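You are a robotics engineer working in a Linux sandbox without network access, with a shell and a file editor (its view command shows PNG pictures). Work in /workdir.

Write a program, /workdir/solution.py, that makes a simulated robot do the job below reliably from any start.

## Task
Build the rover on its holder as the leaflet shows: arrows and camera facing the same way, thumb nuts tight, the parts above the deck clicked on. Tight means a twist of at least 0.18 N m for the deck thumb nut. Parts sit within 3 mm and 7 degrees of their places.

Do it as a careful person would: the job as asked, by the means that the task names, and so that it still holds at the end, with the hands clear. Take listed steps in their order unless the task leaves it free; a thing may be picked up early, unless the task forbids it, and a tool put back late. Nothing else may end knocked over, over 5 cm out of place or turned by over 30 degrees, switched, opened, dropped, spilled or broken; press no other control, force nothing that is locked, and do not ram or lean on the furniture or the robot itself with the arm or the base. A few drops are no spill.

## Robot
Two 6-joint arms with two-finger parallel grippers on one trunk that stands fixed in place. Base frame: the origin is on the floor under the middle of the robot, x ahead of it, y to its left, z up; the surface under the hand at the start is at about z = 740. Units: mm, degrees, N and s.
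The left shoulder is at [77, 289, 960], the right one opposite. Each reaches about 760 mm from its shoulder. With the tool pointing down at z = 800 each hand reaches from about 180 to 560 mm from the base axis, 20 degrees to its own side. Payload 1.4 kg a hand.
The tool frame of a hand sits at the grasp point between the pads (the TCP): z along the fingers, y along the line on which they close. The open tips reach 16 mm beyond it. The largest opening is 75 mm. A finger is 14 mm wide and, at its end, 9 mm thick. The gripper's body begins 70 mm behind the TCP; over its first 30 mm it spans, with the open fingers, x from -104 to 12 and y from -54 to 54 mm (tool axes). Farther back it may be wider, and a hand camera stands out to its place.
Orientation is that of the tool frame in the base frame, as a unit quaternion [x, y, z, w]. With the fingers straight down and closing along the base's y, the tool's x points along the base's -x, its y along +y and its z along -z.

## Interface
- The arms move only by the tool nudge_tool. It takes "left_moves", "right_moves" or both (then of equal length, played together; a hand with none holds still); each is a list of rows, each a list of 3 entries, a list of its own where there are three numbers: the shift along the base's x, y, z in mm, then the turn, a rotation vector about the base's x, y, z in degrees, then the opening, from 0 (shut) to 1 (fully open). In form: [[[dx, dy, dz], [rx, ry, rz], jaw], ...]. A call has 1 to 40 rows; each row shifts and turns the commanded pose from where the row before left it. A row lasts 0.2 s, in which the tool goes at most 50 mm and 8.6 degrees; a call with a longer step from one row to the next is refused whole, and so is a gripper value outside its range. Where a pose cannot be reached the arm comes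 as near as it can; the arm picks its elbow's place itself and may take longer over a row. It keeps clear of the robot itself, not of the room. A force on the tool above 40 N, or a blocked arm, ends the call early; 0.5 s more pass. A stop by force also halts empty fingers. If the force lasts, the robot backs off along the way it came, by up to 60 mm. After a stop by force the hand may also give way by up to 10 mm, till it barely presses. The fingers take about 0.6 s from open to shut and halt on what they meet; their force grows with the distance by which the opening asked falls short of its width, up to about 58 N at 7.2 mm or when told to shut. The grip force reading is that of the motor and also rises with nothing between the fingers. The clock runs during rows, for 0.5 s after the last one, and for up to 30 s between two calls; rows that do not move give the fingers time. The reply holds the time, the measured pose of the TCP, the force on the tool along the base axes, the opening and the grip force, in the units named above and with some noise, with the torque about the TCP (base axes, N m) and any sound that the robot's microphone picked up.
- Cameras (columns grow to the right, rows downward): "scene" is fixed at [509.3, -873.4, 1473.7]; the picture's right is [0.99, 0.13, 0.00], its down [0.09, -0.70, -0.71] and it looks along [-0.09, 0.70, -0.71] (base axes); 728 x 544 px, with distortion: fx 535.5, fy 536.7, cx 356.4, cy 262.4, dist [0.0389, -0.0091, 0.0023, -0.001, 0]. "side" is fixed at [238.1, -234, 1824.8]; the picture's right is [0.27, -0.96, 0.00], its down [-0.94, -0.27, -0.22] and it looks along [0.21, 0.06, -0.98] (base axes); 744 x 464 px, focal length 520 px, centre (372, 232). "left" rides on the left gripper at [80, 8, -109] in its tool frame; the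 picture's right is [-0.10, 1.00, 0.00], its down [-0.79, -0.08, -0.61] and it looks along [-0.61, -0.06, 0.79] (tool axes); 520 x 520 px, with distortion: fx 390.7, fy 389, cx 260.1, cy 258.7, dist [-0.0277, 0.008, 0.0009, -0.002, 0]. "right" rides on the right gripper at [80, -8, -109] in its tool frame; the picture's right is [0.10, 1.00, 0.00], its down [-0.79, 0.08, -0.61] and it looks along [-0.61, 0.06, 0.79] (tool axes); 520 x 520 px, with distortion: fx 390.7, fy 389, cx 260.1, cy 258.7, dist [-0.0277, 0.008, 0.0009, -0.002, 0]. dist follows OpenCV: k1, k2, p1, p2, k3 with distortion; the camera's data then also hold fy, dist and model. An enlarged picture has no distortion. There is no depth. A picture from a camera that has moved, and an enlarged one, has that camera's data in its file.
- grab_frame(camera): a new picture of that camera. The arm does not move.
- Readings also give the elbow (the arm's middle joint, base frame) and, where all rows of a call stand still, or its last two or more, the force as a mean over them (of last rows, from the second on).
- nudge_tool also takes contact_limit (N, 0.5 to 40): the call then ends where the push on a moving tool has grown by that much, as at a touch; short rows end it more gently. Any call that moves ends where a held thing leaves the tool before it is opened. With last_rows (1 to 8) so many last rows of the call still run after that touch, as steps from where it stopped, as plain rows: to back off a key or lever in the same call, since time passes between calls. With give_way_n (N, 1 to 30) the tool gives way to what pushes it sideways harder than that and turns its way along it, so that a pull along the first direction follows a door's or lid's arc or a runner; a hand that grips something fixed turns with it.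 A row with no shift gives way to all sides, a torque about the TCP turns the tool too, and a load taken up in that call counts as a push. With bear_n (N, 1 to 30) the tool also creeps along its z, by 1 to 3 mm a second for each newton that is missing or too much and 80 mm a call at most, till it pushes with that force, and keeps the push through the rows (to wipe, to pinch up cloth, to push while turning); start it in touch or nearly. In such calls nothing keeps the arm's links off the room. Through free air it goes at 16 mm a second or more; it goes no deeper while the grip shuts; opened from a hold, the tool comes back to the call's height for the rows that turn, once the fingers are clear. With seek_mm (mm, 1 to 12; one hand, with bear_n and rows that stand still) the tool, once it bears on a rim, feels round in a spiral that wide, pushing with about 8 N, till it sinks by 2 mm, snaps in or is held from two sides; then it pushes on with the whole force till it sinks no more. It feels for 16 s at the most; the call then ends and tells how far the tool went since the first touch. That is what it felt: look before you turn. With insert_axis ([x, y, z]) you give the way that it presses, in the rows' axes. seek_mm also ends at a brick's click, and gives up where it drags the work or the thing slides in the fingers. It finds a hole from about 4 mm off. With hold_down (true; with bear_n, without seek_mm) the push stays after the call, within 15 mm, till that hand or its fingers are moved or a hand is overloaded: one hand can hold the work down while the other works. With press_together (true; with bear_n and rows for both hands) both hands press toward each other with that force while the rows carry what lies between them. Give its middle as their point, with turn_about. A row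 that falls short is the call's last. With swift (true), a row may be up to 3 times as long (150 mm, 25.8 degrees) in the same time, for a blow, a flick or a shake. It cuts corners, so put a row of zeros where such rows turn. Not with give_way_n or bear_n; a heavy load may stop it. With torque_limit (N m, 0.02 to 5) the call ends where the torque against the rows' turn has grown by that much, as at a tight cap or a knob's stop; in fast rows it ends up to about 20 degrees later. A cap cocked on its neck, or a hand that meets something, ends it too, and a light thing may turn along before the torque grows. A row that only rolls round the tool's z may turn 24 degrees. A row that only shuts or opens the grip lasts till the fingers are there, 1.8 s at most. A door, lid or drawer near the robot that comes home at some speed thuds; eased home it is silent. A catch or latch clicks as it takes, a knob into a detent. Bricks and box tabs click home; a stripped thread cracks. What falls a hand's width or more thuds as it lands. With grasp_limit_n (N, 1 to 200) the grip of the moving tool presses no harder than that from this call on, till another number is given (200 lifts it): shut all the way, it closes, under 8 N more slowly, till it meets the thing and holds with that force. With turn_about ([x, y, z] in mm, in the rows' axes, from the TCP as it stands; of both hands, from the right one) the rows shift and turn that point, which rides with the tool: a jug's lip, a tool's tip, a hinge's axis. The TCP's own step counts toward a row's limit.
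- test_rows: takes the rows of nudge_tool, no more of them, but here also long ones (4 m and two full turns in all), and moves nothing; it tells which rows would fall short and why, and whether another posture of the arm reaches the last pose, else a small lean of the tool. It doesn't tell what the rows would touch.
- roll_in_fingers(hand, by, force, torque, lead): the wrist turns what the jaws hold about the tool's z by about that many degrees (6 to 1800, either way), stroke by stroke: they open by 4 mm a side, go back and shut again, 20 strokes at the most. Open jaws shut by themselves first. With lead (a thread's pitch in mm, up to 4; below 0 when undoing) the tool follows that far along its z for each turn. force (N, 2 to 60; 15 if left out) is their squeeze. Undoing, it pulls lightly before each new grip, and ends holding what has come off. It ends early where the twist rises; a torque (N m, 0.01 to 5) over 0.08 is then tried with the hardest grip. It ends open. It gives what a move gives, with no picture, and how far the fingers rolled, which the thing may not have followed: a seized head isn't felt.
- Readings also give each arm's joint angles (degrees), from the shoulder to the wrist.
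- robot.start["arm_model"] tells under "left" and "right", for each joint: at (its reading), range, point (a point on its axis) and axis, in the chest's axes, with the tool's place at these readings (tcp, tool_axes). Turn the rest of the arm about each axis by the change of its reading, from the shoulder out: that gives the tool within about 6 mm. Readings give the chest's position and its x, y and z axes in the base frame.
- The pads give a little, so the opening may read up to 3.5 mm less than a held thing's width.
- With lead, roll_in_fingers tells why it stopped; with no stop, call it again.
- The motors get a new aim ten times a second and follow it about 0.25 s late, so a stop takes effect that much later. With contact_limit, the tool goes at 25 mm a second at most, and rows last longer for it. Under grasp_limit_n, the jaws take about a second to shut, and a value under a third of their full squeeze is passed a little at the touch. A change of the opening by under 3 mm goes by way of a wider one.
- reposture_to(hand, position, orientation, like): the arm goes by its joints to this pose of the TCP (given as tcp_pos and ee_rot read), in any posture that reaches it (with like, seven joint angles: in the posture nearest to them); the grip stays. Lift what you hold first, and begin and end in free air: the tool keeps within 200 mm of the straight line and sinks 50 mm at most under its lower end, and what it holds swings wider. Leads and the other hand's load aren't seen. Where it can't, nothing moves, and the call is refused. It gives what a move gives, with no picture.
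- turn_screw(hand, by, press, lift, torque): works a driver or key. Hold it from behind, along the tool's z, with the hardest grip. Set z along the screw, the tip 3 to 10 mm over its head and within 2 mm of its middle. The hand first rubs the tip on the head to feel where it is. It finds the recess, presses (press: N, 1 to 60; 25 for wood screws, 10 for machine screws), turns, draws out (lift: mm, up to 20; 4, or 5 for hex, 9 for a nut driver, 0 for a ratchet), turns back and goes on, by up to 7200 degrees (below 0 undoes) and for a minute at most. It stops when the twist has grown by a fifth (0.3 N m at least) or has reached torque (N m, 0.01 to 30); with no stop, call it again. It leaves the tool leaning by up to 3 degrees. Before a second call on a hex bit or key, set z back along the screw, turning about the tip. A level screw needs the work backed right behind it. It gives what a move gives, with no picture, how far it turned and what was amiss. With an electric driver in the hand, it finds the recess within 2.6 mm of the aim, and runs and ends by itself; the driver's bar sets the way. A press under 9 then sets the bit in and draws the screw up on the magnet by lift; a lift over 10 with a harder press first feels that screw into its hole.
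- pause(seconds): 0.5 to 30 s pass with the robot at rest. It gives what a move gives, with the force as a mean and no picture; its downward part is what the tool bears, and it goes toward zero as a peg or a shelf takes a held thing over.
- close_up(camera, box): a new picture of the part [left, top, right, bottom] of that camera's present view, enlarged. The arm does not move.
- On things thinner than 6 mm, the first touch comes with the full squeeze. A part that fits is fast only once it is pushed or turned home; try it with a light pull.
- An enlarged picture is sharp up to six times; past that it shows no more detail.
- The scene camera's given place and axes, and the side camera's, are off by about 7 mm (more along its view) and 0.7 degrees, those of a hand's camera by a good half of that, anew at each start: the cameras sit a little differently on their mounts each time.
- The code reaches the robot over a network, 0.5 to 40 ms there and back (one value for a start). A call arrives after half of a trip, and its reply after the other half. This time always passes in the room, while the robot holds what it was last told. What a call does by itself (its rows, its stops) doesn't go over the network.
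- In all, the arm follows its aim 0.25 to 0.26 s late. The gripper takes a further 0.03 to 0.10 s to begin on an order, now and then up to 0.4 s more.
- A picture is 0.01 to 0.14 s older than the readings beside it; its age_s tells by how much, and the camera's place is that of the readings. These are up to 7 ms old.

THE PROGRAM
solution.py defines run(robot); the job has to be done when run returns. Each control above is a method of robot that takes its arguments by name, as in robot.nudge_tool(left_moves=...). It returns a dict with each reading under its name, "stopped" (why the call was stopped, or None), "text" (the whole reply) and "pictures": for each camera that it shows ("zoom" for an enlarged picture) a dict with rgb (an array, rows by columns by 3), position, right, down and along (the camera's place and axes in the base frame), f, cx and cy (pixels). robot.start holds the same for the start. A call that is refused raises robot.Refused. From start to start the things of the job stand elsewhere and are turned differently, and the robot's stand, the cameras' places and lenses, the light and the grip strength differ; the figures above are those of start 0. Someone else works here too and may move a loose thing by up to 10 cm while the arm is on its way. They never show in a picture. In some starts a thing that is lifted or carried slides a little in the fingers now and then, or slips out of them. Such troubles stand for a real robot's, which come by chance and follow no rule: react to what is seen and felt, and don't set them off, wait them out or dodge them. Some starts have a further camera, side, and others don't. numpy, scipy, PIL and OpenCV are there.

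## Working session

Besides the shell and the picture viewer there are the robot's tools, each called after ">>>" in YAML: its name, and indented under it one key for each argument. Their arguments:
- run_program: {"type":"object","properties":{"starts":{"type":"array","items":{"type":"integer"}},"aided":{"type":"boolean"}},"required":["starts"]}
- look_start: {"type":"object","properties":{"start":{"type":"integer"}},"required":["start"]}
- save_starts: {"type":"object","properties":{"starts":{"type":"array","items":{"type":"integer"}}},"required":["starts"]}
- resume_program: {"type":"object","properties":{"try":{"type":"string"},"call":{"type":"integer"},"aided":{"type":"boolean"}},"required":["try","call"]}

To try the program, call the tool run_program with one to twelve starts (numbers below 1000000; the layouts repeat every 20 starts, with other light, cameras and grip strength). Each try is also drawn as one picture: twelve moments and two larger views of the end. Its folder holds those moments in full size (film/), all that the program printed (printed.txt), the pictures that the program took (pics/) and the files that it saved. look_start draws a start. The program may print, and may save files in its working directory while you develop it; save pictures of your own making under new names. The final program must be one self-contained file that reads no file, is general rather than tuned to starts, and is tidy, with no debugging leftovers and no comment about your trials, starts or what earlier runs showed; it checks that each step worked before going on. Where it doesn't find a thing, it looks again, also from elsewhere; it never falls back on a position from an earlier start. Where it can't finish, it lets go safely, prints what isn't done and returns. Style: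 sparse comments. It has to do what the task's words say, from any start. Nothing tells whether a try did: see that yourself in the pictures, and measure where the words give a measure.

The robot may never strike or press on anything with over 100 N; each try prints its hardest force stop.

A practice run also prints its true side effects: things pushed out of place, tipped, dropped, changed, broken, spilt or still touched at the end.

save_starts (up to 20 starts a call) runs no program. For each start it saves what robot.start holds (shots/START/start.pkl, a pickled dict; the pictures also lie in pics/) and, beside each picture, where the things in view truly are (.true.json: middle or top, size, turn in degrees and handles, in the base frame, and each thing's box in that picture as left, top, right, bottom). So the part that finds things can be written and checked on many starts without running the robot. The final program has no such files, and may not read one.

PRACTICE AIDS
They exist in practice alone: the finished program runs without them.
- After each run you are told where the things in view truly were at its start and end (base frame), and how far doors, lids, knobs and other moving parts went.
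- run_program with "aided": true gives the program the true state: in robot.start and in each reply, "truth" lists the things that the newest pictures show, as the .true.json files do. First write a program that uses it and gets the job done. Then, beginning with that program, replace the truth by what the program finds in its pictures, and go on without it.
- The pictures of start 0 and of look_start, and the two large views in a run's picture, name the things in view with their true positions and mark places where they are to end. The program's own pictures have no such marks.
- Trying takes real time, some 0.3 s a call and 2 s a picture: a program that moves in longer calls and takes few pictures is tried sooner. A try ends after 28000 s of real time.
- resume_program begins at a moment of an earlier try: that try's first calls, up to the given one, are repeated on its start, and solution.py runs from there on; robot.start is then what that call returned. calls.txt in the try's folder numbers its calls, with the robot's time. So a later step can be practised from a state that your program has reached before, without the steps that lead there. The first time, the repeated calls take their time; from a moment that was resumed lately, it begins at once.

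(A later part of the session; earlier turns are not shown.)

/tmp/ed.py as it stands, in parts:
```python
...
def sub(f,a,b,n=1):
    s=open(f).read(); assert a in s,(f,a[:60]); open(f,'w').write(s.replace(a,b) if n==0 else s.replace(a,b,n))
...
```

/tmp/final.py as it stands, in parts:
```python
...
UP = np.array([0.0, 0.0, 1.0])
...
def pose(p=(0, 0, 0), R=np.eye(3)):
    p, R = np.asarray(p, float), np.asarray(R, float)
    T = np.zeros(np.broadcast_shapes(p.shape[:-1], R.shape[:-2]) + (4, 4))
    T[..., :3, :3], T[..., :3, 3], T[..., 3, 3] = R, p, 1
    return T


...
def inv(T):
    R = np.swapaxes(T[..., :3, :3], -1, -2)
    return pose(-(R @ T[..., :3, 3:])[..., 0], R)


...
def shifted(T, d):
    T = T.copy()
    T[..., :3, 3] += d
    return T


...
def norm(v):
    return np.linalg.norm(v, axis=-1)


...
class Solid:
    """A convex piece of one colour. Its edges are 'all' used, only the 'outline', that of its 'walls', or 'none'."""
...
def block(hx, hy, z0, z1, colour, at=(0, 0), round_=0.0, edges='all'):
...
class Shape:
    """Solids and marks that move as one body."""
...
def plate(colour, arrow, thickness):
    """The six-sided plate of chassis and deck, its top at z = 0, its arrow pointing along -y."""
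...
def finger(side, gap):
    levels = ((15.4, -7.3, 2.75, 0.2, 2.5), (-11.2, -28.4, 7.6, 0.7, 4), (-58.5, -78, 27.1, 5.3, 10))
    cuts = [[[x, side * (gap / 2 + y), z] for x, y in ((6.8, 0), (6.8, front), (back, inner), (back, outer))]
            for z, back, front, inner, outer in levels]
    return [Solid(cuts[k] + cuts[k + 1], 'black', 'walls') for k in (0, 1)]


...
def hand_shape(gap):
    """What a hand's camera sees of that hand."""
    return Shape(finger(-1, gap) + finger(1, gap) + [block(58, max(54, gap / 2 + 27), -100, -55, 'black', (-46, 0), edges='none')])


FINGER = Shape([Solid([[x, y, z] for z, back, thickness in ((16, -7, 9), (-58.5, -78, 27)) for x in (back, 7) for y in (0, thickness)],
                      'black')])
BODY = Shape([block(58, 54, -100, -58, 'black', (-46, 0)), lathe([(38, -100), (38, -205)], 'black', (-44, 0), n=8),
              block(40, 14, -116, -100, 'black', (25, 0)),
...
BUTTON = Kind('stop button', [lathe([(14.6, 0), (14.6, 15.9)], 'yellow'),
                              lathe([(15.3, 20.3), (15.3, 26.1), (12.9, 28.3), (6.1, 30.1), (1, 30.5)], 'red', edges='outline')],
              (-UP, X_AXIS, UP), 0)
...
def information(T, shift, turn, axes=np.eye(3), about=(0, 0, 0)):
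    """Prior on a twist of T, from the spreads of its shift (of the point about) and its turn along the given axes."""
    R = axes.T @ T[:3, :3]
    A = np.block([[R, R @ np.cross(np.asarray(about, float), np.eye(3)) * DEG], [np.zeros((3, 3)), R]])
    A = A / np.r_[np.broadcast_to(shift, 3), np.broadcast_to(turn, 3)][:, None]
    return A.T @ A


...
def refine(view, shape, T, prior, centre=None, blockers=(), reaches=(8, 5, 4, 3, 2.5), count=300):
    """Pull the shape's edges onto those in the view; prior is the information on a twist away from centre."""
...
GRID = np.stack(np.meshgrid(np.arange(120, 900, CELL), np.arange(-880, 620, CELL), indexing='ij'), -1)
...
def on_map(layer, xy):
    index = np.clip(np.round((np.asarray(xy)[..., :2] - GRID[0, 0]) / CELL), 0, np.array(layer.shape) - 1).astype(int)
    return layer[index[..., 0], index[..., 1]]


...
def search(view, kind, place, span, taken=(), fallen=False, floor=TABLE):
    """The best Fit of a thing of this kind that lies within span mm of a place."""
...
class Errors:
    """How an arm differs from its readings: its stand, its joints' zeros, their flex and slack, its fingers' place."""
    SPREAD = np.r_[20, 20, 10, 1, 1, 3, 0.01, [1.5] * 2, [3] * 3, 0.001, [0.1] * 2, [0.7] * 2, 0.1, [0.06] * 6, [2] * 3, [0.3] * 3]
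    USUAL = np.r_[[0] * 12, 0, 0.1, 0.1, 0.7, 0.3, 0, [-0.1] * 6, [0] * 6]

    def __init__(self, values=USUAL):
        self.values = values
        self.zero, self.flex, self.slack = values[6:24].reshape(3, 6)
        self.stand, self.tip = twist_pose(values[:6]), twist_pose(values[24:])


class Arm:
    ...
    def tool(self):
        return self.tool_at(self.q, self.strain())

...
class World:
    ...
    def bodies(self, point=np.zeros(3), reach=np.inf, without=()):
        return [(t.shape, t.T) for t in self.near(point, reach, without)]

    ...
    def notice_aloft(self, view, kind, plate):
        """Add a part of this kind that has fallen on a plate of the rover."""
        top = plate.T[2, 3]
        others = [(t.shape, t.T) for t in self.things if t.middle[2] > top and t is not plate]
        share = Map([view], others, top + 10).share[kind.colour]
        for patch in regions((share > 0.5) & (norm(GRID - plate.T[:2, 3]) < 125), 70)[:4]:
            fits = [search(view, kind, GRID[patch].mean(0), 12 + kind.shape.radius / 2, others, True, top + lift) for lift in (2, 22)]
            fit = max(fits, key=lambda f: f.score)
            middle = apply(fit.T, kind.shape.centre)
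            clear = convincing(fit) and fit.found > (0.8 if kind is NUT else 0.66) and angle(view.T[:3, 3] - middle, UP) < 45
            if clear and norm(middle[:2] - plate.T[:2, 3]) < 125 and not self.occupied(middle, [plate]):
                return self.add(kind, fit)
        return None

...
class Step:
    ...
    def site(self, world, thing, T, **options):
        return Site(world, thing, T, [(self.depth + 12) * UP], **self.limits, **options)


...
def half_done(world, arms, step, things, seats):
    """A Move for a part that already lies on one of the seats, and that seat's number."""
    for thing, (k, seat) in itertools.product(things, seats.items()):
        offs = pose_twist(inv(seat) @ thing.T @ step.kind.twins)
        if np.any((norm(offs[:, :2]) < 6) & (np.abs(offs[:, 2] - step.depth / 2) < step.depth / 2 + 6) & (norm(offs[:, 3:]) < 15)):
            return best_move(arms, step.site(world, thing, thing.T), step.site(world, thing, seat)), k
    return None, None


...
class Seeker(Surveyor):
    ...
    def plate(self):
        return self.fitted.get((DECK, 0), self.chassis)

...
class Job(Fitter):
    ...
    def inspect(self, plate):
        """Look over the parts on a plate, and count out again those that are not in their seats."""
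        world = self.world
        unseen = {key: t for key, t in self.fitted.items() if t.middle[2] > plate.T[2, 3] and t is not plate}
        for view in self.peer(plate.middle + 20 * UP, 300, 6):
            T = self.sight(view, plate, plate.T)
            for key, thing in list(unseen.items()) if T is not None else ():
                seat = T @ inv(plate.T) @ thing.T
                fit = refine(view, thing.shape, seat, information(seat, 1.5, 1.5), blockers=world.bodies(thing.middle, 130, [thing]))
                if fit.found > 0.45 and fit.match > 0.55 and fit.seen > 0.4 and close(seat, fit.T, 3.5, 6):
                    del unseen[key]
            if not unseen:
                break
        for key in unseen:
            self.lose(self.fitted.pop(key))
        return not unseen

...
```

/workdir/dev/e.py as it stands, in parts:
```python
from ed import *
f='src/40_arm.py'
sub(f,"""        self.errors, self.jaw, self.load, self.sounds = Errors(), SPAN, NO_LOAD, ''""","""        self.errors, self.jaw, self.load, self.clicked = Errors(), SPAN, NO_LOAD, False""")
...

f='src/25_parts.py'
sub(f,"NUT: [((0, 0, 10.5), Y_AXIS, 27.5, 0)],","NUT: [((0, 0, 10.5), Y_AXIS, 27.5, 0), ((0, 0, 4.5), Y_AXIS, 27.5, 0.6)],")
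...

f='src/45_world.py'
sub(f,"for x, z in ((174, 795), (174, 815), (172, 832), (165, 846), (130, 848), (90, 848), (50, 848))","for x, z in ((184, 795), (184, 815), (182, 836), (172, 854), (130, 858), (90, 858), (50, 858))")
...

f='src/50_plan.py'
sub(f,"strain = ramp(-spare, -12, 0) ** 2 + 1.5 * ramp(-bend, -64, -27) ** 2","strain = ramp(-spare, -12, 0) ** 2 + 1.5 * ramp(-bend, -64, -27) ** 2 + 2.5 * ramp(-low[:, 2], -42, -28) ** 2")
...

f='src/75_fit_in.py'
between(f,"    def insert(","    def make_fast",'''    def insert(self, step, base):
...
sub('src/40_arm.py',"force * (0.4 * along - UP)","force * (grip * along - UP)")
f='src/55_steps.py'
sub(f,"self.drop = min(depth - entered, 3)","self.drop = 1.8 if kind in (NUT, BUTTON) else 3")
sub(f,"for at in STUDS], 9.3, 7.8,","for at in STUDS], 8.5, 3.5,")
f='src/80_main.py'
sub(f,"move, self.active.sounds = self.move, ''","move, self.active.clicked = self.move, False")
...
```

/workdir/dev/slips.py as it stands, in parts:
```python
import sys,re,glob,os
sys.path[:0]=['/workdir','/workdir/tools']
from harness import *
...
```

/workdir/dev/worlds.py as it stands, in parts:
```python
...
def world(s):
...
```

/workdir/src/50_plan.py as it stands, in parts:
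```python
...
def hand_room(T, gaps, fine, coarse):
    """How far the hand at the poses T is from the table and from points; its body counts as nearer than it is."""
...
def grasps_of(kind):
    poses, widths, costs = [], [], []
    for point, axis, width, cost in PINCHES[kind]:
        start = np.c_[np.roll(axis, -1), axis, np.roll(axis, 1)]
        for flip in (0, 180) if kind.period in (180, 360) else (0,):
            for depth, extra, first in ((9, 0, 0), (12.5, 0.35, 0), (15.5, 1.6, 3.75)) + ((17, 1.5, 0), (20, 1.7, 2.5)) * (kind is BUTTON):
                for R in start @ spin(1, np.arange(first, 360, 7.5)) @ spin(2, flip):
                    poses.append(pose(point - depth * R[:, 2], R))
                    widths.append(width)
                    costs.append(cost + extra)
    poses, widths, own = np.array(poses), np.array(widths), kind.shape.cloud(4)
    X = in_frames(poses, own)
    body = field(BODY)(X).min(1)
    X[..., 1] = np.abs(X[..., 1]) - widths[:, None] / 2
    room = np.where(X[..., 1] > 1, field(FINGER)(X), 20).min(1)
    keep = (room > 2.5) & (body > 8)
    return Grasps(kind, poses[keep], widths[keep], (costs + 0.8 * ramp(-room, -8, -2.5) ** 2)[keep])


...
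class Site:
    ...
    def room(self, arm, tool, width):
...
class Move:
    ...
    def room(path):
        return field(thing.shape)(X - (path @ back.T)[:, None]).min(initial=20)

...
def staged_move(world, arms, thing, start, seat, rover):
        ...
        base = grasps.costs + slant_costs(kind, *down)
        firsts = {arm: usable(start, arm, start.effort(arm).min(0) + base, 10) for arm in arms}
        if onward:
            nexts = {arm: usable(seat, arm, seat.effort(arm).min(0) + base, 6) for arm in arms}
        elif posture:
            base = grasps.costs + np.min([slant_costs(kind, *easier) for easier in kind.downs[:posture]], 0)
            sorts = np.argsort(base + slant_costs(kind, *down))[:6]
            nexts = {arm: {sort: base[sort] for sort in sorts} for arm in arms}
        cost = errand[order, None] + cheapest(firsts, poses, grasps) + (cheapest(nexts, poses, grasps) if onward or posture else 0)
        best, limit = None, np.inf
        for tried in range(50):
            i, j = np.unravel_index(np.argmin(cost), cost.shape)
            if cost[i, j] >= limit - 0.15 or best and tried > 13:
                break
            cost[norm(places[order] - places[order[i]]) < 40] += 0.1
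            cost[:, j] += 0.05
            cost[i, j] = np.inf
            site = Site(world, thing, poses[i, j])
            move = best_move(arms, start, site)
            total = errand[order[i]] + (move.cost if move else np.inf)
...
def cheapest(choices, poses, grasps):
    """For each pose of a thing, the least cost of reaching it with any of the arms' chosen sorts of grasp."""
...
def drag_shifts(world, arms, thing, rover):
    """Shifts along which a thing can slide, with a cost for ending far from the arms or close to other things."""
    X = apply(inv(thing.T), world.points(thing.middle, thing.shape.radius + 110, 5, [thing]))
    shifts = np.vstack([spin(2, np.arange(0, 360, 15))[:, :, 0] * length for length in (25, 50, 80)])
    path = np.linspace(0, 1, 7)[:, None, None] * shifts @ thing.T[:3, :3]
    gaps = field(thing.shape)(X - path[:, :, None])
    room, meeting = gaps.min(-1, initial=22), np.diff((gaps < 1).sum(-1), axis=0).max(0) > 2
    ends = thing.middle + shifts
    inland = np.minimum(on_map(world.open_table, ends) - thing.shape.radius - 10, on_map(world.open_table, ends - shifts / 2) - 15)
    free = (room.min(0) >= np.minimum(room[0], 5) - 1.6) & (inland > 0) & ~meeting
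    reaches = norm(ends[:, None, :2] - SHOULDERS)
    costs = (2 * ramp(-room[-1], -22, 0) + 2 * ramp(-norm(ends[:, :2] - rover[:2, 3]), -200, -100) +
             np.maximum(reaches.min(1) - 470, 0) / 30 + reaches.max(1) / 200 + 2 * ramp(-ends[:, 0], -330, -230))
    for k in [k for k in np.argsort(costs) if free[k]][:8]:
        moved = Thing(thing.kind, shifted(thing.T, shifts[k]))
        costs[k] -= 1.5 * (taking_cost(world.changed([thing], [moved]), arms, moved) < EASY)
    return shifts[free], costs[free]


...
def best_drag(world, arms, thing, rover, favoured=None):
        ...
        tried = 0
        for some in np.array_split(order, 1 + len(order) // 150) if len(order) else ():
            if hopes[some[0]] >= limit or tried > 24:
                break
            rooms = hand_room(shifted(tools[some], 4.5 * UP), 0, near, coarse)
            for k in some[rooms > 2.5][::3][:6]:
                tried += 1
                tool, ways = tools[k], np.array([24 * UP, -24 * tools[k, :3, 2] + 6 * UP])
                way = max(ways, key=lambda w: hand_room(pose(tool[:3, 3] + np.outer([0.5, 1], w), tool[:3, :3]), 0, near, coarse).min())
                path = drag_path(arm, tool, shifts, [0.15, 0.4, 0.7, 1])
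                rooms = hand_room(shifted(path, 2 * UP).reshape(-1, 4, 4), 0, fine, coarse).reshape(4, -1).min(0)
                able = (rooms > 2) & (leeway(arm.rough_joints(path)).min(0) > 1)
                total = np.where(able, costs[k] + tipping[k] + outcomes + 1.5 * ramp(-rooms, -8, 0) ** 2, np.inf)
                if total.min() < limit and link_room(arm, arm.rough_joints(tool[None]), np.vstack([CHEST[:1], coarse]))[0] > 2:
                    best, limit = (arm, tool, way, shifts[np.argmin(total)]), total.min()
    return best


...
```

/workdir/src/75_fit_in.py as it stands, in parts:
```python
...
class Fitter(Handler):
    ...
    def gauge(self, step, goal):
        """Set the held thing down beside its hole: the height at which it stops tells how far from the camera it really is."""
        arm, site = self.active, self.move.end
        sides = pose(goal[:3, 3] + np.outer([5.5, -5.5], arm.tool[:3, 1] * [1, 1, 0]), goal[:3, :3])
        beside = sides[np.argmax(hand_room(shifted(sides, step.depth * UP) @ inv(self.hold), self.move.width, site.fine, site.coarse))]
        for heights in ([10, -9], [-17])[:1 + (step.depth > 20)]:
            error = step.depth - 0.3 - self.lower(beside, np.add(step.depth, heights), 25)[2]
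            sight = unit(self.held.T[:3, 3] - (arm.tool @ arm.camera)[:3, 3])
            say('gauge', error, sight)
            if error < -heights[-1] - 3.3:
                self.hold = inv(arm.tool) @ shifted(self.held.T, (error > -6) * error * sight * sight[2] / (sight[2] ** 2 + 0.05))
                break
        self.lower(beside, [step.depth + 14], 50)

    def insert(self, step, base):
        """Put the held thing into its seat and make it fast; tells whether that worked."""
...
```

```bash
cd /workdir; cat > /tmp/e3.py <<'E'
import sys; sys.path.insert(0,'/workdir/tools')
from ed import *
f='src/25_parts.py'
sub(f,"""    return Shape(finger(-1, gap) + finger(1, gap) + [block(58, max(54, gap / 2 + 27), -100, -55, 'black', (-46, 0), edges='none')])
""","""    body = block(58, max(54, gap / 2 + 27), -100, -55, 'black', (-46, 0), edges='none')
    return Shape(finger(-1, gap) + finger(1, gap) + [body])
""")
sub(f,"""FINGER = Shape([Solid([[x, y, z] for z, back, thickness in ((16, -7, 9), (-58.5, -78, 27)) for x in (back, 7) for y in (0, thickness)],
                      'black')])
""","""FINGER = Shape([Solid([[x, y, z] for z, back, thickness in ((16, -7, 9), (-58.5, -78, 27))
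                       for x in (back, 7) for y in (0, thickness)], 'black')])
""")
sub('src/40_arm.py',"""0.001, [0.1] * 2, [0.7] * 2, 0.1, [0.06] * 6, [2] * 3, [0.3] * 3]
""","""0.001, [0.1] * 2, [0.7] * 2, 0.1,
                   [0.06] * 6, [2] * 3, [0.3] * 3]
""")
sub('src/45_world.py',"""            fits = [search(view, kind, GRID[patch].mean(0), 12 + kind.shape.radius / 2, others, True, top + lift) for lift in (2, 22)]
""","""            place, span = GRID[patch].mean(0), 12 + kind.shape.radius / 2
            fits = [search(view, kind, place, span, others, True, top + lift) for lift in (2, 22)]
""")
f='src/50_plan.py'
sub(f,"""    poses, widths, costs = [], [], []
""","""    poses, widths, costs = [], [], []
    depths = ((9, 0, 0), (12.5, 0.35, 0), (15.5, 1.6, 3.75)) + ((17, 1.5, 0), (20, 1.7, 2.5)) * (kind is BUTTON)
""")
sub(f,"in ((9, 0, 0), (12.5, 0.35, 0), (15.5, 1.6, 3.75)) + ((17, 1.5, 0), (20, 1.7, 2.5)) * (kind is BUTTON):","in depths:")
sub(f,"""        cost = errand[order, None] + cheapest(firsts, poses, grasps) + (cheapest(nexts, poses, grasps) if onward or posture else 0)
""","""        cost = errand[order, None] + cheapest(firsts, poses, grasps)
        if onward or posture:
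            cost += cheapest(nexts, poses, grasps)
""")
sub(f,"""    inland = np.minimum(on_map(world.open_table, ends) - thing.shape.radius - 10, on_map(world.open_table, ends - shifts / 2) - 15)
    free = (room.min(0) >= np.minimum(room[0], 5) - 1.6) & (inland > 0) & ~meeting
""","""    inland = (on_map(world.open_table, ends) > thing.shape.radius + 10) & (on_map(world.open_table, ends - shifts / 2) > 15)
    free = (room.min(0) >= np.minimum(room[0], 5) - 1.6) & inland & ~meeting
""")
sub(f,"""                way = max(ways, key=lambda w: hand_room(pose(tool[:3, 3] + np.outer([0.5, 1], w), tool[:3, :3]), 0, near, coarse).min())
""","""                entries = pose(tool[:3, 3] + ways[:, None] * [[0.5], [1]], tool[:3, :3])
                way = ways[np.argmax([hand_room(entry, 0, near, coarse).min() for entry in entries])]
""")
sub('src/55_steps.py',"""        if np.any((norm(offs[:, :2]) < 6) & (np.abs(offs[:, 2] - step.depth / 2) < step.depth / 2 + 6) & (norm(offs[:, 3:]) < 15)):
""","""        if np.any((norm(offs[:, :2]) < 6) & (offs[:, 2] > -6) & (offs[:, 2] < step.depth + 6) & (norm(offs[:, 3:]) < 15)):
""")
sub('src/75_fit_in.py',"""        beside = sides[np.argmax(hand_room(shifted(sides, step.depth * UP) @ inv(self.hold), self.move.width, site.fine, site.coarse))]
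""","""        tools = shifted(sides, step.depth * UP) @ inv(self.hold)
        beside = sides[np.argmax(hand_room(tools, self.move.width, site.fine, site.coarse))]
""")
sub('src/80_main.py',"""                seat = T @ inv(plate.T) @ thing.T
                fit = refine(view, thing.shape, seat, information(seat, 1.5, 1.5), blockers=world.bodies(thing.middle, 130, [thing]))
""","""                seat, others = T @ inv(plate.T) @ thing.T, world.bodies(thing.middle, 130, [thing])
                fit = refine(view, thing.shape, seat, information(seat, 1.5, 1.5), blockers=others)
""")
E
python3 /tmp/e3.py; python3 tools/final.py /tmp/final.py; ./py dev/fake.py 12 0; tools/build.sh
```

```text
undefined set()
lines 2599 longest 130 over 130: 0
12 21 17s  board drag [ 21. -77.];  board>r3.4; | 9s |; camera c6.7
0 20 10s  board>r2.7; | 1s |;  drive c7.7; mb nut c4.6
```

>>> run_program:
  starts: [181,182,184,185,188,189,190,193,194,206]

```text
start 181: the program ran to its end; ended at 1626 s after 733 calls; force stops 0; side effects: none; picture: runs/040_start181/film.png
truly, at the start (base frame, mm): wheel drive middle [471.0, 313.0, 762.0], turned 142.0 degrees; wheel drive middle [505.0, 175.0, 762.0], turned -18.0 degrees; wheel drive middle [625.0, 325.0, 762.0], turned 27.0 degrees; battery pack middle [402.0, 150.0, 752.0], turned -96.0 degrees; deck spacer middle [381.0, 301.0, 760.0], turned 57.0 degrees; deck spacer middle [321.0, -143.0, 760.0], turned 103.0 degrees; deck spacer middle [456.0, 93.0, 760.0], turned -100.0 degrees; rover deck middle [425.0, -425.0, 754.0], turned -84.0 degrees; deck thumb nut middle [512.0, 20.0, 747.0], turned -69.0 degrees; deck thumb nut middle [339.0, 24.0, 747.0], turned -2.0 degrees; deck thumb nut middle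 [697.0, -167.0, 747.0], turned -17.0 degrees; driver board middle [614.0, -277.0, 749.0], turned 63.0 degrees; camera mast middle [605.0, -375.0, 787.0], turned -7.0 degrees; mast camera middle [726.0, -422.0, 763.0], turned -168.0 degrees; stop button middle [532.0, -590.0, 755.0], turned 27.0 degrees; servo driver box middle [444.0, 790.0, 748.0], turned -15.0 degrees
truly, at the end (base frame, mm): wheel drive middle [404.0, -58.0, 782.0], turned 119.0 degrees; wheel drive middle [418.0, -208.0, 782.0], turned -120.0 degrees; wheel drive middle [541.0, -122.0, 782.0], turned 0.0 degrees; battery pack middle [450.0, -129.0, 782.0], turned -90.0 degrees; deck spacer middle [498.0, -55.0, 790.0], turned -169.0 degrees; deck spacer middle [496.0, -205.0, 790.0], turned -119.0 degrees; deck spacer middle [368.0, -128.0, 790.0], turned -168.0 degrees; rover deck middle [450.0, -129.0, 823.0], turned -91.0 degrees; deck thumb nut middle [497.0, -205.0, 822.0], turned -8.0 degrees; deck thumb nut middle [367.0, -129.0, 822.0], turned 94.0 degrees; deck thumb nut middle [498.0, -54.0, 822.0], turned -10.0 degrees; driver board middle [506.0, -130.0, 828.0], turned 89.0 degrees; camera mast middle [450.0, -129.0, 863.0], turned 0.0 degrees; mast camera middle [450.0, -129.0, 923.0], turned -90.0 degrees; stop button middle [432.0, -179.0, 831.0], turned -178.0 degrees; rover chassis middle [450.0, -130.0, 793.0], turned -90.0 degrees
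The rover is built.
calls 733 cpu 84
rss 363

start 182: the program ran to its end; ended at 1673 s after 799 calls; force stops 0; side effects: none; picture: runs/040_start182/film.png
truly, at the start (base frame, mm): wheel drive middle [512.0, 142.0, 762.0], turned 122.0 degrees; wheel drive middle [671.0, 217.0, 762.0], turned 17.0 degrees; wheel drive middle [528.0, 253.0, 762.0], turned 96.0 degrees; battery pack middle [415.0, 70.0, 752.0], turned -79.0 degrees; deck spacer middle [413.0, 224.0, 760.0], turned 170.0 degrees; deck spacer middle [515.0, 325.0, 760.0], turned 53.0 degrees; deck spacer middle [429.0, 315.0, 760.0], turned -57.0 degrees; rover deck middle [433.0, -439.0, 754.0], turned -21.0 degrees; deck thumb nut middle [360.0, -21.0, 747.0], turned -150.0 degrees; deck thumb nut middle [349.0, 43.0, 747.0], turned 104.0 degrees; deck thumb nut middle [510.0, 18.0, 747.0], turned 11.0 degrees; driver board middle [600.0, -33.0, 749.0], turned -153.0 degrees; camera mast middle [727.0, -415.0, 787.0], turned -103.0 degrees; mast camera middle [658.0, -315.0, 763.0], turned 120.0 degrees; stop button middle [648.0, -427.0, 755.0], turned -54.0 degrees; servo driver box middle [444.0, 790.0, 748.0], turned -15.0 degrees
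truly, at the end (base frame, mm): wheel drive middle [417.0, -209.0, 782.0], turned -121.0 degrees; wheel drive middle [541.0, -122.0, 782.0], turned -1.0 degrees; wheel drive middle [404.0, -59.0, 782.0], turned 120.0 degrees; battery pack middle [450.0, -130.0, 782.0], turned -91.0 degrees; deck spacer middle [367.0, -130.0, 790.0], turned -134.0 degrees; deck spacer middle [496.0, -205.0, 790.0], turned -76.0 degrees; deck spacer middle [498.0, -55.0, 790.0], turned -75.0 degrees; rover deck middle [450.0, -130.0, 823.0], turned -91.0 degrees; deck thumb nut middle [497.0, -205.0, 822.0], turned 94.0 degrees; deck thumb nut middle [367.0, -129.0, 822.0], turned -147.0 degrees; deck thumb nut middle [498.0, -55.0, 822.0], turned 59.0 degrees; driver board middle [506.0, -131.0, 828.0], turned -91.0 degrees; camera mast middle [450.0, -130.0, 863.0], turned -91.0 degrees; mast camera middle [449.0, -130.0, 923.0], turned -90.0 degrees; stop button middle [431.0, -180.0, 831.0], turned -176.0 degrees; rover chassis middle [450.0, -130.0, 793.0], turned -90.0 degrees
The rover is built.
calls 799 cpu 88
rss 351

start 184: the program ran to its end; ended at 1804 s after 821 calls; force stops 0; side effects: none; picture: runs/040_start184/film.png
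truly, at the start (base frame, mm): wheel drive middle [538.0, 274.0, 762.0], turned -37.0 degrees; wheel drive middle [532.0, -119.0, 762.0], turned -58.0 degrees; wheel drive middle [714.0, 57.0, 772.0], turned 137.0 degrees; battery pack middle [668.0, 164.0, 752.0], turned -123.0 degrees; deck spacer middle [704.0, 219.0, 760.0], turned 9.0 degrees; deck spacer middle [594.0, 85.0, 760.0], turned -161.0 degrees; deck spacer middle [440.0, 199.0, 760.0], turned 72.0 degrees; rover deck middle [258.0, -173.0, 754.0], turned -135.0 degrees; deck thumb nut middle [630.0, 214.0, 747.0], turned -68.0 degrees; deck thumb nut middle [365.0, 147.0, 747.0], turned 98.0 degrees; deck thumb nut middle [702.0, 300.0, 747.0], turned 41.0 degrees; driver board middle [215.0, -429.0, 749.0], turned -104.0 degrees; camera mast middle [426.0, -447.0, 787.0], turned -69.0 degrees; mast camera middle [337.0, -385.0, 763.0], turned -55.0 degrees; stop button middle [436.0, -225.0, 755.0], turned -57.0 degrees; rover chassis middle [438.0, 14.0, 793.0], turned -135.0 degrees
truly, at the end (base frame, mm): wheel drive middle [456.0, 98.0, 782.0], turned 75.0 degrees; wheel drive middle [359.0, -18.0, 782.0], turned -165.0 degrees; wheel drive middle [508.0, -44.0, 782.0], turned -45.0 degrees; battery pack middle [438.0, 15.0, 782.0], turned -135.0 degrees; deck spacer middle [525.0, 33.0, 790.0], turned 134.0 degrees; deck spacer middle [418.0, -72.0, 790.0], turned -170.0 degrees; deck spacer middle [380.0, 74.0, 790.0], turned -57.0 degrees; rover deck middle [438.0, 15.0, 823.0], turned -135.0 degrees; deck thumb nut middle [418.0, -72.0, 822.0], turned -114.0 degrees; deck thumb nut middle [380.0, 73.0, 822.0], turned 57.0 degrees; deck thumb nut middle [525.0, 34.0, 822.0], turned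 45.0 degrees; driver board middle [478.0, -25.0, 828.0], turned 44.0 degrees; camera mast middle [438.0, 15.0, 863.0], turned -46.0 degrees; mast camera middle [438.0, 15.0, 923.0], turned -134.0 degrees; stop button middle [390.0, -7.0, 831.0], turned 46.0 degrees
The rover is built.
calls 821 cpu 89
rss 382

start 185: the program ran to its end; ended at 1699 s after 764 calls; force stops 0; side effects: none; picture: runs/040_start185/film.png
truly, at the start (base frame, mm): wheel drive middle [509.0, 196.0, 762.0], turned -112.0 degrees; wheel drive middle [664.0, 162.0, 771.0], turned 36.0 degrees; wheel drive middle [656.0, -51.0, 762.0], turned -17.0 degrees; battery pack middle [562.0, 338.0, 752.0], turned 17.0 degrees; deck spacer middle [432.0, 220.0, 760.0], turned -177.0 degrees; deck spacer middle [325.0, -131.0, 760.0], turned 73.0 degrees; deck spacer middle [533.0, 98.0, 760.0], turned -173.0 degrees; rover deck middle [389.0, -399.0, 754.0], turned 13.0 degrees; deck thumb nut middle [329.0, 109.0, 747.0], turned 103.0 degrees; deck thumb nut middle [380.0, 158.0, 747.0], turned -91.0 degrees; deck thumb nut middle [423.0, 362.0, 747.0], turned 104.0 degrees; driver board middle [601.0, -251.0, 749.0], turned 72.0 degrees; camera mast middle [613.0, -410.0, 787.0], turned 1.0 degrees; mast camera middle [565.0, -443.0, 763.0], turned 85.0 degrees; stop button middle [516.0, -557.0, 755.0], turned 165.0 degrees; rover chassis middle [450.0, -130.0, 793.0], turned -90.0 degrees
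truly, at the end (base frame, mm): wheel drive middle [404.0, -58.0, 782.0], turned 120.0 degrees; wheel drive middle [417.0, -208.0, 782.0], turned -120.0 degrees; wheel drive middle [541.0, -122.0, 782.0], turned -1.0 degrees; battery pack middle [450.0, -129.0, 782.0], turned -90.0 degrees; deck spacer middle [497.0, -205.0, 790.0], turned 153.0 degrees; deck spacer middle [366.0, -128.0, 790.0], turned -156.0 degrees; deck spacer middle [498.0, -54.0, 790.0], turned 112.0 degrees; rover deck middle [450.0, -130.0, 823.0], turned -90.0 degrees; deck thumb nut middle [367.0, -129.0, 822.0], turned 49.0 degrees; deck thumb nut middle [497.0, -205.0, 822.0], turned -58.0 degrees; deck thumb nut middle [498.0, -55.0, 822.0], turned 169.0 degrees; driver board middle [506.0, -130.0, 828.0], turned 90.0 degrees; camera mast middle [450.0, -130.0, 863.0], turned 0.0 degrees; mast camera middle [450.0, -130.0, 923.0], turned -90.0 degrees; stop button middle [432.0, -180.0, 831.0], turned -177.0 degrees; rover chassis middle [450.0, -130.0, 793.0], turned -90.0 degrees
The rover is built.
calls 764 cpu 85
rss 379

start 188: the program ran to its end; ended at 1574 s after 723 calls; force stops 0; side effects: none; picture: runs/040_start188/film.png
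truly, at the start (base frame, mm): wheel drive middle [408.0, 254.0, 762.0], turned -89.0 degrees; wheel drive middle [509.0, 118.0, 762.0], turned 145.0 degrees; wheel drive middle [698.0, 14.0, 762.0], turned -23.0 degrees; battery pack middle [489.0, -49.0, 752.0], turned -174.0 degrees; deck spacer middle [417.0, 187.0, 760.0], turned -63.0 degrees; deck spacer middle [331.0, 14.0, 760.0], turned -60.0 degrees; deck spacer middle [320.0, -256.0, 760.0], turned 31.0 degrees; rover deck middle [406.0, -577.0, 754.0], turned -179.0 degrees; deck thumb nut middle [584.0, 255.0, 747.0], turned -71.0 degrees; deck thumb nut middle [380.0, 23.0, 747.0], turned 61.0 degrees; deck thumb nut middle [347.0, 92.0, 747.0], turned 107.0 degrees; driver board middle [522.0, -425.0, 749.0], turned 79.0 degrees; camera mast middle [594.0, -128.0, 787.0], turned -173.0 degrees; mast camera middle [578.0, -686.0, 763.0], turned -137.0 degrees; stop button middle [433.0, -425.0, 755.0], turned -80.0 degrees; rover chassis middle [450.0, -230.0, 793.0], turned -90.0 degrees
truly, at the end (base frame, mm): wheel drive middle [403.0, -158.0, 782.0], turned 120.0 degrees; wheel drive middle [417.0, -309.0, 782.0], turned -120.0 degrees; wheel drive middle [540.0, -222.0, 782.0], turned 0.0 degrees; battery pack middle [450.0, -230.0, 782.0], turned -90.0 degrees; deck spacer middle [498.0, -155.0, 790.0], turned -150.0 degrees; deck spacer middle [366.0, -229.0, 790.0], turned -157.0 degrees; deck spacer middle [497.0, -306.0, 790.0], turned 179.0 degrees; rover deck middle [449.0, -229.0, 823.0], turned -90.0 degrees; deck thumb nut middle [498.0, -155.0, 822.0], turned 19.0 degrees; deck thumb nut middle [497.0, -305.0, 822.0], turned 11.0 degrees; deck thumb nut middle [367.0, -229.0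, 822.0], turned -99.0 degrees; driver board middle [505.0, -230.0, 828.0], turned 90.0 degrees; camera mast middle [449.0, -229.0, 863.0], turned 180.0 degrees; mast camera middle [449.0, -229.0, 923.0], turned -89.0 degrees; stop button middle [431.0, -279.0, 831.0], turned 2.0 degrees; rover chassis middle [450.0, -230.0, 793.0], turned -90.0 degrees
The rover is built.
calls 723 cpu 86
rss 363

start 189: the program ran to its end; ended at 1751 s after 802 calls; force stops 0; side effects: none; picture: runs/040_start189/film.png
truly, at the start (base frame, mm): wheel drive middle [438.0, 381.0, 762.0], turned 151.0 degrees; wheel drive middle [539.0, 375.0, 762.0], turned 63.0 degrees; wheel drive middle [647.0, 140.0, 772.0], turned 3.0 degrees; battery pack middle [422.0, 175.0, 752.0], turned -109.0 degrees; deck spacer middle [420.0, 51.0, 760.0], turned 30.0 degrees; deck spacer middle [562.0, 181.0, 760.0], turned -33.0 degrees; deck spacer middle [382.0, 97.0, 760.0], turned 64.0 degrees; rover deck middle [441.0, -372.0, 754.0], turned 2.0 degrees; deck thumb nut middle [434.0, -5.0, 747.0], turned 69.0 degrees; deck thumb nut middle [339.0, 245.0, 747.0], turned -159.0 degrees; deck thumb nut middle [509.0, 91.0, 747.0], turned -59.0 degrees; driver board middle [548.0, -3.0, 749.0], turned 179.0 degrees; camera mast middle [644.0, -429.0, 787.0], turned -178.0 degrees; mast camera middle [617.0, -264.0, 763.0], turned -6.0 degrees; stop button middle [640.0, -543.0, 755.0], turned -25.0 degrees; rover chassis middle [450.0, -130.0, 793.0], turned -90.0 degrees
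truly, at the end (base frame, mm): wheel drive middle [404.0, -58.0, 782.0], turned 120.0 degrees; wheel drive middle [417.0, -208.0, 782.0], turned -120.0 degrees; wheel drive middle [541.0, -122.0, 782.0], turned 0.0 degrees; battery pack middle [450.0, -130.0, 782.0], turned -90.0 degrees; deck spacer middle [367.0, -129.0, 790.0], turned 158.0 degrees; deck spacer middle [498.0, -55.0, 790.0], turned -103.0 degrees; deck spacer middle [497.0, -205.0, 790.0], turned 31.0 degrees; rover deck middle [450.0, -130.0, 823.0], turned -90.0 degrees; deck thumb nut middle [367.0, -129.0, 822.0], turned 70.0 degrees; deck thumb nut middle [498.0, -55.0, 822.0], turned -100.0 degrees; deck thumb nut middle [497.0, -205.0, 822.0], turned -178.0 degrees; driver board middle [506.0, -131.0, 828.0], turned -90.0 degrees; camera mast middle [450.0, -130.0, 863.0], turned -91.0 degrees; mast camera middle [450.0, -130.0, 923.0], turned -90.0 degrees; stop button middle [432.0, -180.0, 831.0], turned -180.0 degrees; rover chassis middle [450.0, -130.0, 793.0], turned -90.0 degrees
The rover is built.
calls 802 cpu 89
rss 347

start 190: the program crashed; ended at 3076 s after 1451 calls; force stops 0; side effects: none; picture: runs/040_start190/film.png
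truly, at the start (base frame, mm): wheel drive middle [594.0, 375.0, 762.0], turned 14.0 degrees; wheel drive middle [516.0, 73.0, 762.0], turned 57.0 degrees; wheel drive middle [529.0, 222.0, 762.0], turned 13.0 degrees; battery pack middle [338.0, 34.0, 752.0], turned 90.0 degrees; deck spacer middle [327.0, -196.0, 760.0], turned 89.0 degrees; deck spacer middle [404.0, 239.0, 760.0], turned 121.0 degrees; deck spacer middle [443.0, 77.0, 760.0], turned 107.0 degrees; rover deck middle [477.0, -408.0, 754.0], turned 85.0 degrees; deck thumb nut middle [462.0, 283.0, 747.0], turned -24.0 degrees; deck thumb nut middle [570.0, 294.0, 747.0], turned -8.0 degrees; deck thumb nut middle [778.0, 145.0, 747.0], turned 16.0 degrees; driver board middle [619.0, -216.0, 749.0], turned -161.0 degrees; camera mast middle [753.0, -495.0, 787.0], turned 145.0 degrees; mast camera middle [489.0, -620.0, 763.0], turned 41.0 degrees; stop button middle [660.0, -398.0, 755.0], turned 32.0 degrees; servo driver box middle [444.0, 790.0, 748.0], turned -15.0 degrees
truly, at the end (base frame, mm): wheel drive middle [540.0, -123.0, 782.0], turned -1.0 degrees; wheel drive middle [404.0, -59.0, 782.0], turned 119.0 degrees; wheel drive middle [417.0, -209.0, 782.0], turned -121.0 degrees; deck spacer middle [367.0, -129.0, 790.0], turned 14.0 degrees; deck spacer middle [498.0, -55.0, 790.0], turned -41.0 degrees; deck spacer middle [497.0, -205.0, 790.0], turned -128.0 degrees; rover deck middle [449.0, -130.0, 823.0], turned -91.0 degrees; deck thumb nut middle [367.0, -129.0, 822.0], turned -60.0 degrees; deck thumb nut middle [497.0, -206.0, 822.0], turned -173.0 degrees; deck thumb nut middle [762.0, 143.0, 754.0], turned 89.0 degrees; driver board middle [619.0, -216.0, 749.0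], turned -161.0 degrees; camera mast middle [753.0, -495.0, 787.0], turned 145.0 degrees; mast camera middle [489.0, -620.0, 763.0], turned 41.0 degrees; stop button middle [660.0, -398.0, 755.0], turned 32.0 degrees; wheel rest middle [614.0, 140.0, 750.0], turned -90.0 degrees; blue filament spool middle [854.0, 320.0, 772.0], turned -73.0 degrees
calls 1451 cpu 453
rss 367
dev budget

start 193: the program ran to its end; ended at 2999 s after 1307 calls; force stops 0; side effects: none; picture: runs/040_start193/film.png
truly, at the start (base frame, mm): wheel drive middle [440.0, 235.0, 762.0], turned -71.0 degrees; wheel drive middle [680.0, 179.0, 762.0], turned -157.0 degrees; wheel drive middle [622.0, -104.0, 762.0], turned 119.0 degrees; battery pack middle [417.0, 75.0, 752.0], turned -5.0 degrees; deck spacer middle [488.0, 51.0, 760.0], turned 119.0 degrees; deck spacer middle [316.0, -101.0, 760.0], turned 91.0 degrees; deck spacer middle [332.0, 356.0, 760.0], turned -55.0 degrees; rover deck middle [432.0, -470.0, 754.0], turned -91.0 degrees; deck thumb nut middle [442.0, 5.0, 747.0], turned 114.0 degrees; deck thumb nut middle [491.0, 102.0, 747.0], turned -164.0 degrees; deck thumb nut middle [402.0, 140.0, 747.0], turned -71.0 degrees; driver board middle [619.0, -257.0, 749.0], turned 104.0 degrees; camera mast middle [666.0, -571.0, 787.0], turned 13.0 degrees; mast camera middle [576.0, -448.0, 763.0], turned -175.0 degrees; stop button middle [578.0, -555.0, 755.0], turned -150.0 degrees; wheel rest middle [614.0, 140.0, 750.0], turned -90.0 degrees
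truly, at the end (base frame, mm): wheel drive middle [401.0, -55.0, 782.0], turned 120.0 degrees; wheel drive middle [541.0, -122.0, 782.0], turned 0.0 degrees; wheel drive middle [418.0, -209.0, 782.0], turned -120.0 degrees; battery pack middle [450.0, -130.0, 782.0], turned 90.0 degrees; deck spacer middle [497.0, -205.0, 790.0], turned 69.0 degrees; deck spacer middle [367.0, -129.0, 790.0], turned -89.0 degrees; deck spacer middle [498.0, -55.0, 790.0], turned 7.0 degrees; rover deck middle [450.0, -130.0, 823.0], turned -90.0 degrees; deck thumb nut middle [367.0, -130.0, 822.0], turned 66.0 degrees; deck thumb nut middle [498.0, -55.0, 822.0], turned 148.0 degrees; deck thumb nut middle [498.0, -205.0, 822.0], turned -114.0 degrees; driver board middle [506.0, -130.0, 828.0], turned 90.0 degrees; camera mast middle [397.0, 26.0, 779.0], turned -95.0 degrees; mast camera middle [392.0, -26.0, 810.0], turned -5.0 degrees; stop button middle [431.0, -179.0, 831.0], turned 91.0 degrees; rover chassis middle [450.0, -130.0, 793.0], turned -90.0 degrees
Interrupted: a camera lies where no hand can take it
Interrupted: the mast could not be fitted
Interrupted: the mast could not be fitted
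Not fitted: 1 x mast, 1 x camera.
calls 1307 cpu 358
rss 583

start 194: the program ran to its end; ended at 1678 s after 775 calls; force stops 0; side effects: none; picture: runs/040_start194/film.png
truly, at the start (base frame, mm): wheel drive middle [622.0, 230.0, 765.0], turned -68.0 degrees; wheel drive middle [551.0, 131.0, 772.0], turned 179.0 degrees; wheel drive middle [618.0, -59.0, 762.0], turned 2.0 degrees; battery pack middle [349.0, 206.0, 752.0], turned 33.0 degrees; deck spacer middle [635.0, 46.0, 760.0], turned -120.0 degrees; deck spacer middle [506.0, 240.0, 760.0], turned -114.0 degrees; deck spacer middle [396.0, 86.0, 760.0], turned 15.0 degrees; rover deck middle [396.0, -436.0, 754.0], turned -91.0 degrees; deck thumb nut middle [467.0, 32.0, 747.0], turned -16.0 degrees; deck thumb nut middle [375.0, 11.0, 747.0], turned 115.0 degrees; deck thumb nut middle [293.0, -109.0, 747.0], turned 1.0 degrees; driver board middle [542.0, -276.0, 749.0], turned -103.0 degrees; camera mast middle [652.0, -582.0, 787.0], turned -19.0 degrees; mast camera middle [680.0, -492.0, 763.0], turned 41.0 degrees; stop button middle [566.0, -531.0, 755.0], turned -59.0 degrees; servo driver box middle [394.0, 740.0, 748.0], turned -15.0 degrees
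truly, at the end (base frame, mm): wheel drive middle [367.0, -259.0, 782.0], turned -120.0 degrees; wheel drive middle [353.0, -109.0, 782.0], turned 120.0 degrees; wheel drive middle [491.0, -172.0, 782.0], turned 0.0 degrees; battery pack middle [400.0, -180.0, 782.0], turned 90.0 degrees; deck spacer middle [447.0, -105.0, 790.0], turned -124.0 degrees; deck spacer middle [446.0, -255.0, 790.0], turned 172.0 degrees; deck spacer middle [316.0, -180.0, 790.0], turned -9.0 degrees; rover deck middle [400.0, -180.0, 823.0], turned -90.0 degrees; deck thumb nut middle [447.0, -104.0, 822.0], turned 81.0 degrees; deck thumb nut middle [317.0, -180.0, 822.0], turned -139.0 degrees; deck thumb nut middle [447.0, -255.0, 822.0], turned -19.0 degrees; driver board middle [456.0, -180.0, 828.0], turned 90.0 degrees; camera mast middle [400.0, -180.0, 863.0], turned -1.0 degrees; mast camera middle [399.0, -180.0, 923.0], turned -90.0 degrees; stop button middle [382.0, -230.0, 831.0], turned -85.0 degrees; rover chassis middle [400.0, -180.0, 793.0], turned -90.0 degrees
The rover is built.
calls 775 cpu 89
rss 383

start 206: the program ran to its end; ended at 1761 s after 809 calls; force stops 0; side effects: none; picture: runs/040_start206/film.png
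truly, at the start (base frame, mm): wheel drive middle [569.0, 314.0, 762.0], turned -75.0 degrees; wheel drive middle [540.0, 115.0, 765.0], turned 104.0 degrees; wheel drive middle [643.0, -48.0, 762.0], turned -171.0 degrees; battery pack middle [422.0, 293.0, 752.0], turned 64.0 degrees; deck spacer middle [371.0, 96.0, 760.0], turned -118.0 degrees; deck spacer middle [399.0, 223.0, 760.0], turned -133.0 degrees; deck spacer middle [332.0, -4.0, 760.0], turned 5.0 degrees; rover deck middle [442.0, -445.0, 754.0], turned -99.0 degrees; deck thumb nut middle [339.0, -146.0, 747.0], turned -81.0 degrees; deck thumb nut middle [387.0, 145.0, 747.0], turned 136.0 degrees; deck thumb nut middle [383.0, -66.0, 747.0], turned 126.0 degrees; driver board middle [599.0, -180.0, 749.0], turned -41.0 degrees; camera mast middle [672.0, -187.0, 787.0], turned 90.0 degrees; mast camera middle [603.0, -492.0, 763.0], turned -147.0 degrees; stop button middle [612.0, -369.0, 755.0], turned 171.0 degrees; rover chassis middle [450.0, -180.0, 793.0], turned -90.0 degrees
truly, at the end (base frame, mm): wheel drive middle [541.0, -172.0, 782.0], turned -1.0 degrees; wheel drive middle [404.0, -108.0, 782.0], turned 120.0 degrees; wheel drive middle [417.0, -258.0, 782.0], turned -120.0 degrees; battery pack middle [450.0, -180.0, 782.0], turned 90.0 degrees; deck spacer middle [497.0, -256.0, 790.0], turned -158.0 degrees; deck spacer middle [497.0, -105.0, 790.0], turned -8.0 degrees; deck spacer middle [366.0, -179.0, 790.0], turned -83.0 degrees; rover deck middle [449.0, -180.0, 823.0], turned -90.0 degrees; deck thumb nut middle [497.0, -255.0, 822.0], turned -29.0 degrees; deck thumb nut middle [498.0, -105.0, 822.0], turned 168.0 degrees; deck thumb nut middle [367.0, -179.0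, 822.0], turned 174.0 degrees; driver board middle [505.0, -181.0, 828.0], turned -90.0 degrees; camera mast middle [449.0, -180.0, 863.0], turned 89.0 degrees; mast camera middle [449.0, -180.0, 923.0], turned -90.0 degrees; stop button middle [431.0, -230.0, 831.0], turned 2.0 degrees; rover chassis middle [450.0, -180.0, 793.0], turned -90.0 degrees
The rover is built.
calls 809 cpu 98
rss 366
```

```bash
cd /workdir; python3 tools/digest.py 040_start190 040_start193 | cut -c1-200
```

```text
##### 040_start190
59 t110 battery r s0 c0.4 0/0:ggg C-1 hvrrvh!
83 t166 drive r s1 c1.2 28/8:ggg C-1 hvrh!
104 t196 drive l sN c2.1 20/19:ggg C-1 hv
123 t226 drive r s2 c0.6 19/0:gg C-1 hvh!
142 t260 drive l sN c2.8 27/27:gggg C-1 hv
164 t293 drive r s0 c1.4 27/8:gg C-1 hvh!
183 t326 spacer r s0 c0.2 1/0:gg C-2 hvvvvvh!
205 t362 spacer r s1 c0.7 7/8:gg C-1 hvvvvvh!
227 t411 spacer l sN c0.8 1/0:ggg C-2 hv
246 t440 spacer r s2 c0.5 8/8:ggg C-1 hvvvrrrrrrvvh! I
282 t506 deck r s0 c0.3 1/0:gg C-1 hvvh!
303 t546 nut l sN c1.1 1/0:gg C-2 hv
320 t574 nut r s0 c0.4 0/0:ggg C-2 hvvvp0oooooooooTtttt
399 t831 nut l sN c1.4 0/0:gg C-1 hv
416 t863 nut r s1 c0.4 0/0:ggg C-1 hvvvp0ooooooooTttttoTtttttttttt
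508 t1140 drag nut l: LOST ??????????
540 t1200 drag nut l: LOST ???????
568 t1260 drag nut l: LOST ??????????
594 t1312 drag nut l: LOST ???????
622 t1370 drag nut l: LOST ????????
652 t1430 drag nut l: LOST ???????
679 t1485 drag nut l: LOST ???????????
707 t1540 drag nut l: LOST ??????????
733 t1595 drag nut l: LOST ???????
760 t1655 drag nut l: LOST ???????
788 t1711 drag nut l: LOST ???????????
816 t1767 drag nut l: LOST ???????????
843 t1828 drag nut l: LOST ????????
873 t1894 drag nut l: LOST ???????
901 t1951 drag nut l: LOST ???????
929 t2007 drag nut l: LOST ???????????
956 t2061 drag nut l: LOST ????????????
986 t2124 drag nut l: LOST ????????
1016 t2187 drag nut l: LOST ???????
1044 t2242 drag nut l: LOST ????????
1073 t2300 drag nut l: LOST ????????
1103 t2358 drag nut l: LOST ????????
1133 t2415 drag nut l: LOST ???????
1161 t2469 drag nut l: LOST ???????
1188 t2523 drag nut l: LOST ???????
1216 t2580 drag nut l: LOST ???????
1244 t2635 drag nut l: LOST ???????
1272 t2691 drag nut l: LOST ???????
1299 t2747 drag nut l: LOST ????????????
1329 t2807 drag nut l: LOST ????????????
1359 t2872 drag nut l: LOST ????????????
1389 t2934 drag nut l: LOST ???????
1417 t2996 drag nut l: LOST ???????????
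1444 t3052 drag nut l: LOST ??
##### 040_start193
59 t110 aside nut l:ggg C-2 hv
77 t152 battery r s0 c1.0 15/15:ggg<stopped in row 1 (right hand> C-1 hvh!
99 t189 drive l s1 c0.9 3/15:gg<stopped in row 1 (left hand)> C-1 hvh!
119 t224 drive l sN c5.8 48/48:gggg C-0 hv
139 t255 drive r s2 c0.5 12/8:gg C-1 hvrrrrh!
162 t298 drive l sN c5.7 40/41:gg C-0 hv
180 t330 drive r s0 c1.8 34/15:gggg C-1 hvh!
203 t368 spacer r s0 c0.2 1/0:gg C-2 hvvvvvh!
225 t408 spacer r s1 c1.8 23/22:ggg C-2 hvvvvvh!
249 t447 spacer l sN c1.2 1/0:gg C-2 hv
267 t477 spacer r s2 c0.8 8/8:ggg C-1 hvvvvvh! I
298 t540 deck r s0 c0.4 1/0:gg C-1 hvrrrvh!
321 t580 nut r s0 c0.4 0/0:gg C-1  LOST <stopped in row 2 (right hand>?
338 t605 nut r s0 c0.4 0/0:gg C-2 hvvvp-0oooooooooTttttttt
416 t854 nut l sN c1.0 1/0:gg C-2 hv
433 t884 nut r s1 c0.4 0/0:ggg C-1 hvvvp-0oooooooooTtttttttt
516 t1133 nut l sN c2.9 1/0:gg C-2 hv
533 t1162 nut r s2 c2.3 15/15:ggg C-2 hvvvrrp-0oooooooTttttoooTttttoTttttoTtttoTttttTtttttttt
663 t1498 button r sN c2.3 30/30:ggg C-0 hv
680 t1527 button r s0 c0.4 0/0:gg C-0 hvvvvvvvvv*vh!
708 t1578 board r s0 c4.5 26/26:ggg C1 hvvvrrr*rh!
735 t1622 mast r sN c5.3 59/60:gggg C-1 hv
755 t1655 mast r s0 c0.0 0/0:gg C-1 hvvvrrv*h!
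779 t1704 camera r s0 c1.3 23/22:gggg C1 hvvv*vh!<heard: pop>
805 t1745 camera r s0 c0.4 15/15 HALF:
808 t1750 camera r sN c1.2 15/30:gg<stopped in row 1 (right hand> C-1 hv
824 t1778 camera r s0 c0.3 15/15: LOST ?
831 t1794 camera r sN c4.0 52/38:ggg C-1 hv
848 t1830 camera r s0 c0.3 15/15: LOST ?
853 t1839 camera r sN c7.2 16/15:gg C1 hv
868 t1868 camera l sN c3.7 52/38:ggg C1 hv
888 t1908 camera r s0 c0.3 15/15: LOST ?
897 t1929 camera l sN c4.2 35/52: LOST 
901 t1942 camera r sN c3.8 48/38: LOST ??
911 t1977 drag camera l:
920 t1996 camera l sN c6.2 8/0: LOST ????? gone(mast) 
936 t2040 camera l sN c3.6 30/52:ggg C1 <stopped in row 6 (left hand)> LOST 
957 t2088 drag camera l: LOST ?
965 t2105 camera l sN c4.6 32/60:ggg C1 hv
984 t2144 camera r s0 c0.3 15/15: LOST ???
997 t2181 camera l sN c6.2 8/0: LOST 
1005 t2205 camera r sN c8.3 16/22: LOST ???
1013 t2228 camera r sN c5.0 44/45: LOST ?
1020 t2241 camera l s0 c4.4 27/45: LOST ????????
1057 t2352 camera l sN c6.7 12/0: LOST ????
1070 t2399 drag camera r:
1072 t2405 drag camera r:
1081 t2427 camera r sN c8.6 11/4:
1083 t2433 camera r sN c9.4 37/19:
1088 t2450 drag camera l:
1097 t2469 camera l sN c5.7 3/0:ggg C-1 hv
1115 t2499 camera l sN c3.6 52/38:gg C-1 hv
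1130 t2536 camera r s0 c0.3 15/15:
1135 t2548 camera l sN c7.3 10/8: LOST ?
1145 t2576 camera r s0 c3.8 19/19:
1147 t2589 camera l sN c2.6 44/38: LOST 
1155 t2615 camera l sN c10.8 2/4:gggg<stopped in row 1 (left hand)><stopped (left hand): the hel> C-1 hv
1177 t2650 camera l sN c3.5 52/38:gg C-1 hv
1192 t2680 camera r s0 c0.4 15/15: LOST 
1201 t2704 drag camera l: LOST ?
1205 t2713 camera l sN c3.5 54/38:gg C-1 hv
1220 t2751 camera r sN c1.2 8/8:
1225 t2765 camera r s0 c0.9 23/22: LOST 
1229 t2781 camera r sN c10.1 42/41:
1231 t2791 camera l sN c7.9 58/30: LOST 
1242 t2829 drag camera l: LOST  FAILED 
1253 t2866 drag drive l: LOST  I NOT(SEATED)  I FAILED ?????? I FAILED
```

View /workdir/runs/040_start193/film.png

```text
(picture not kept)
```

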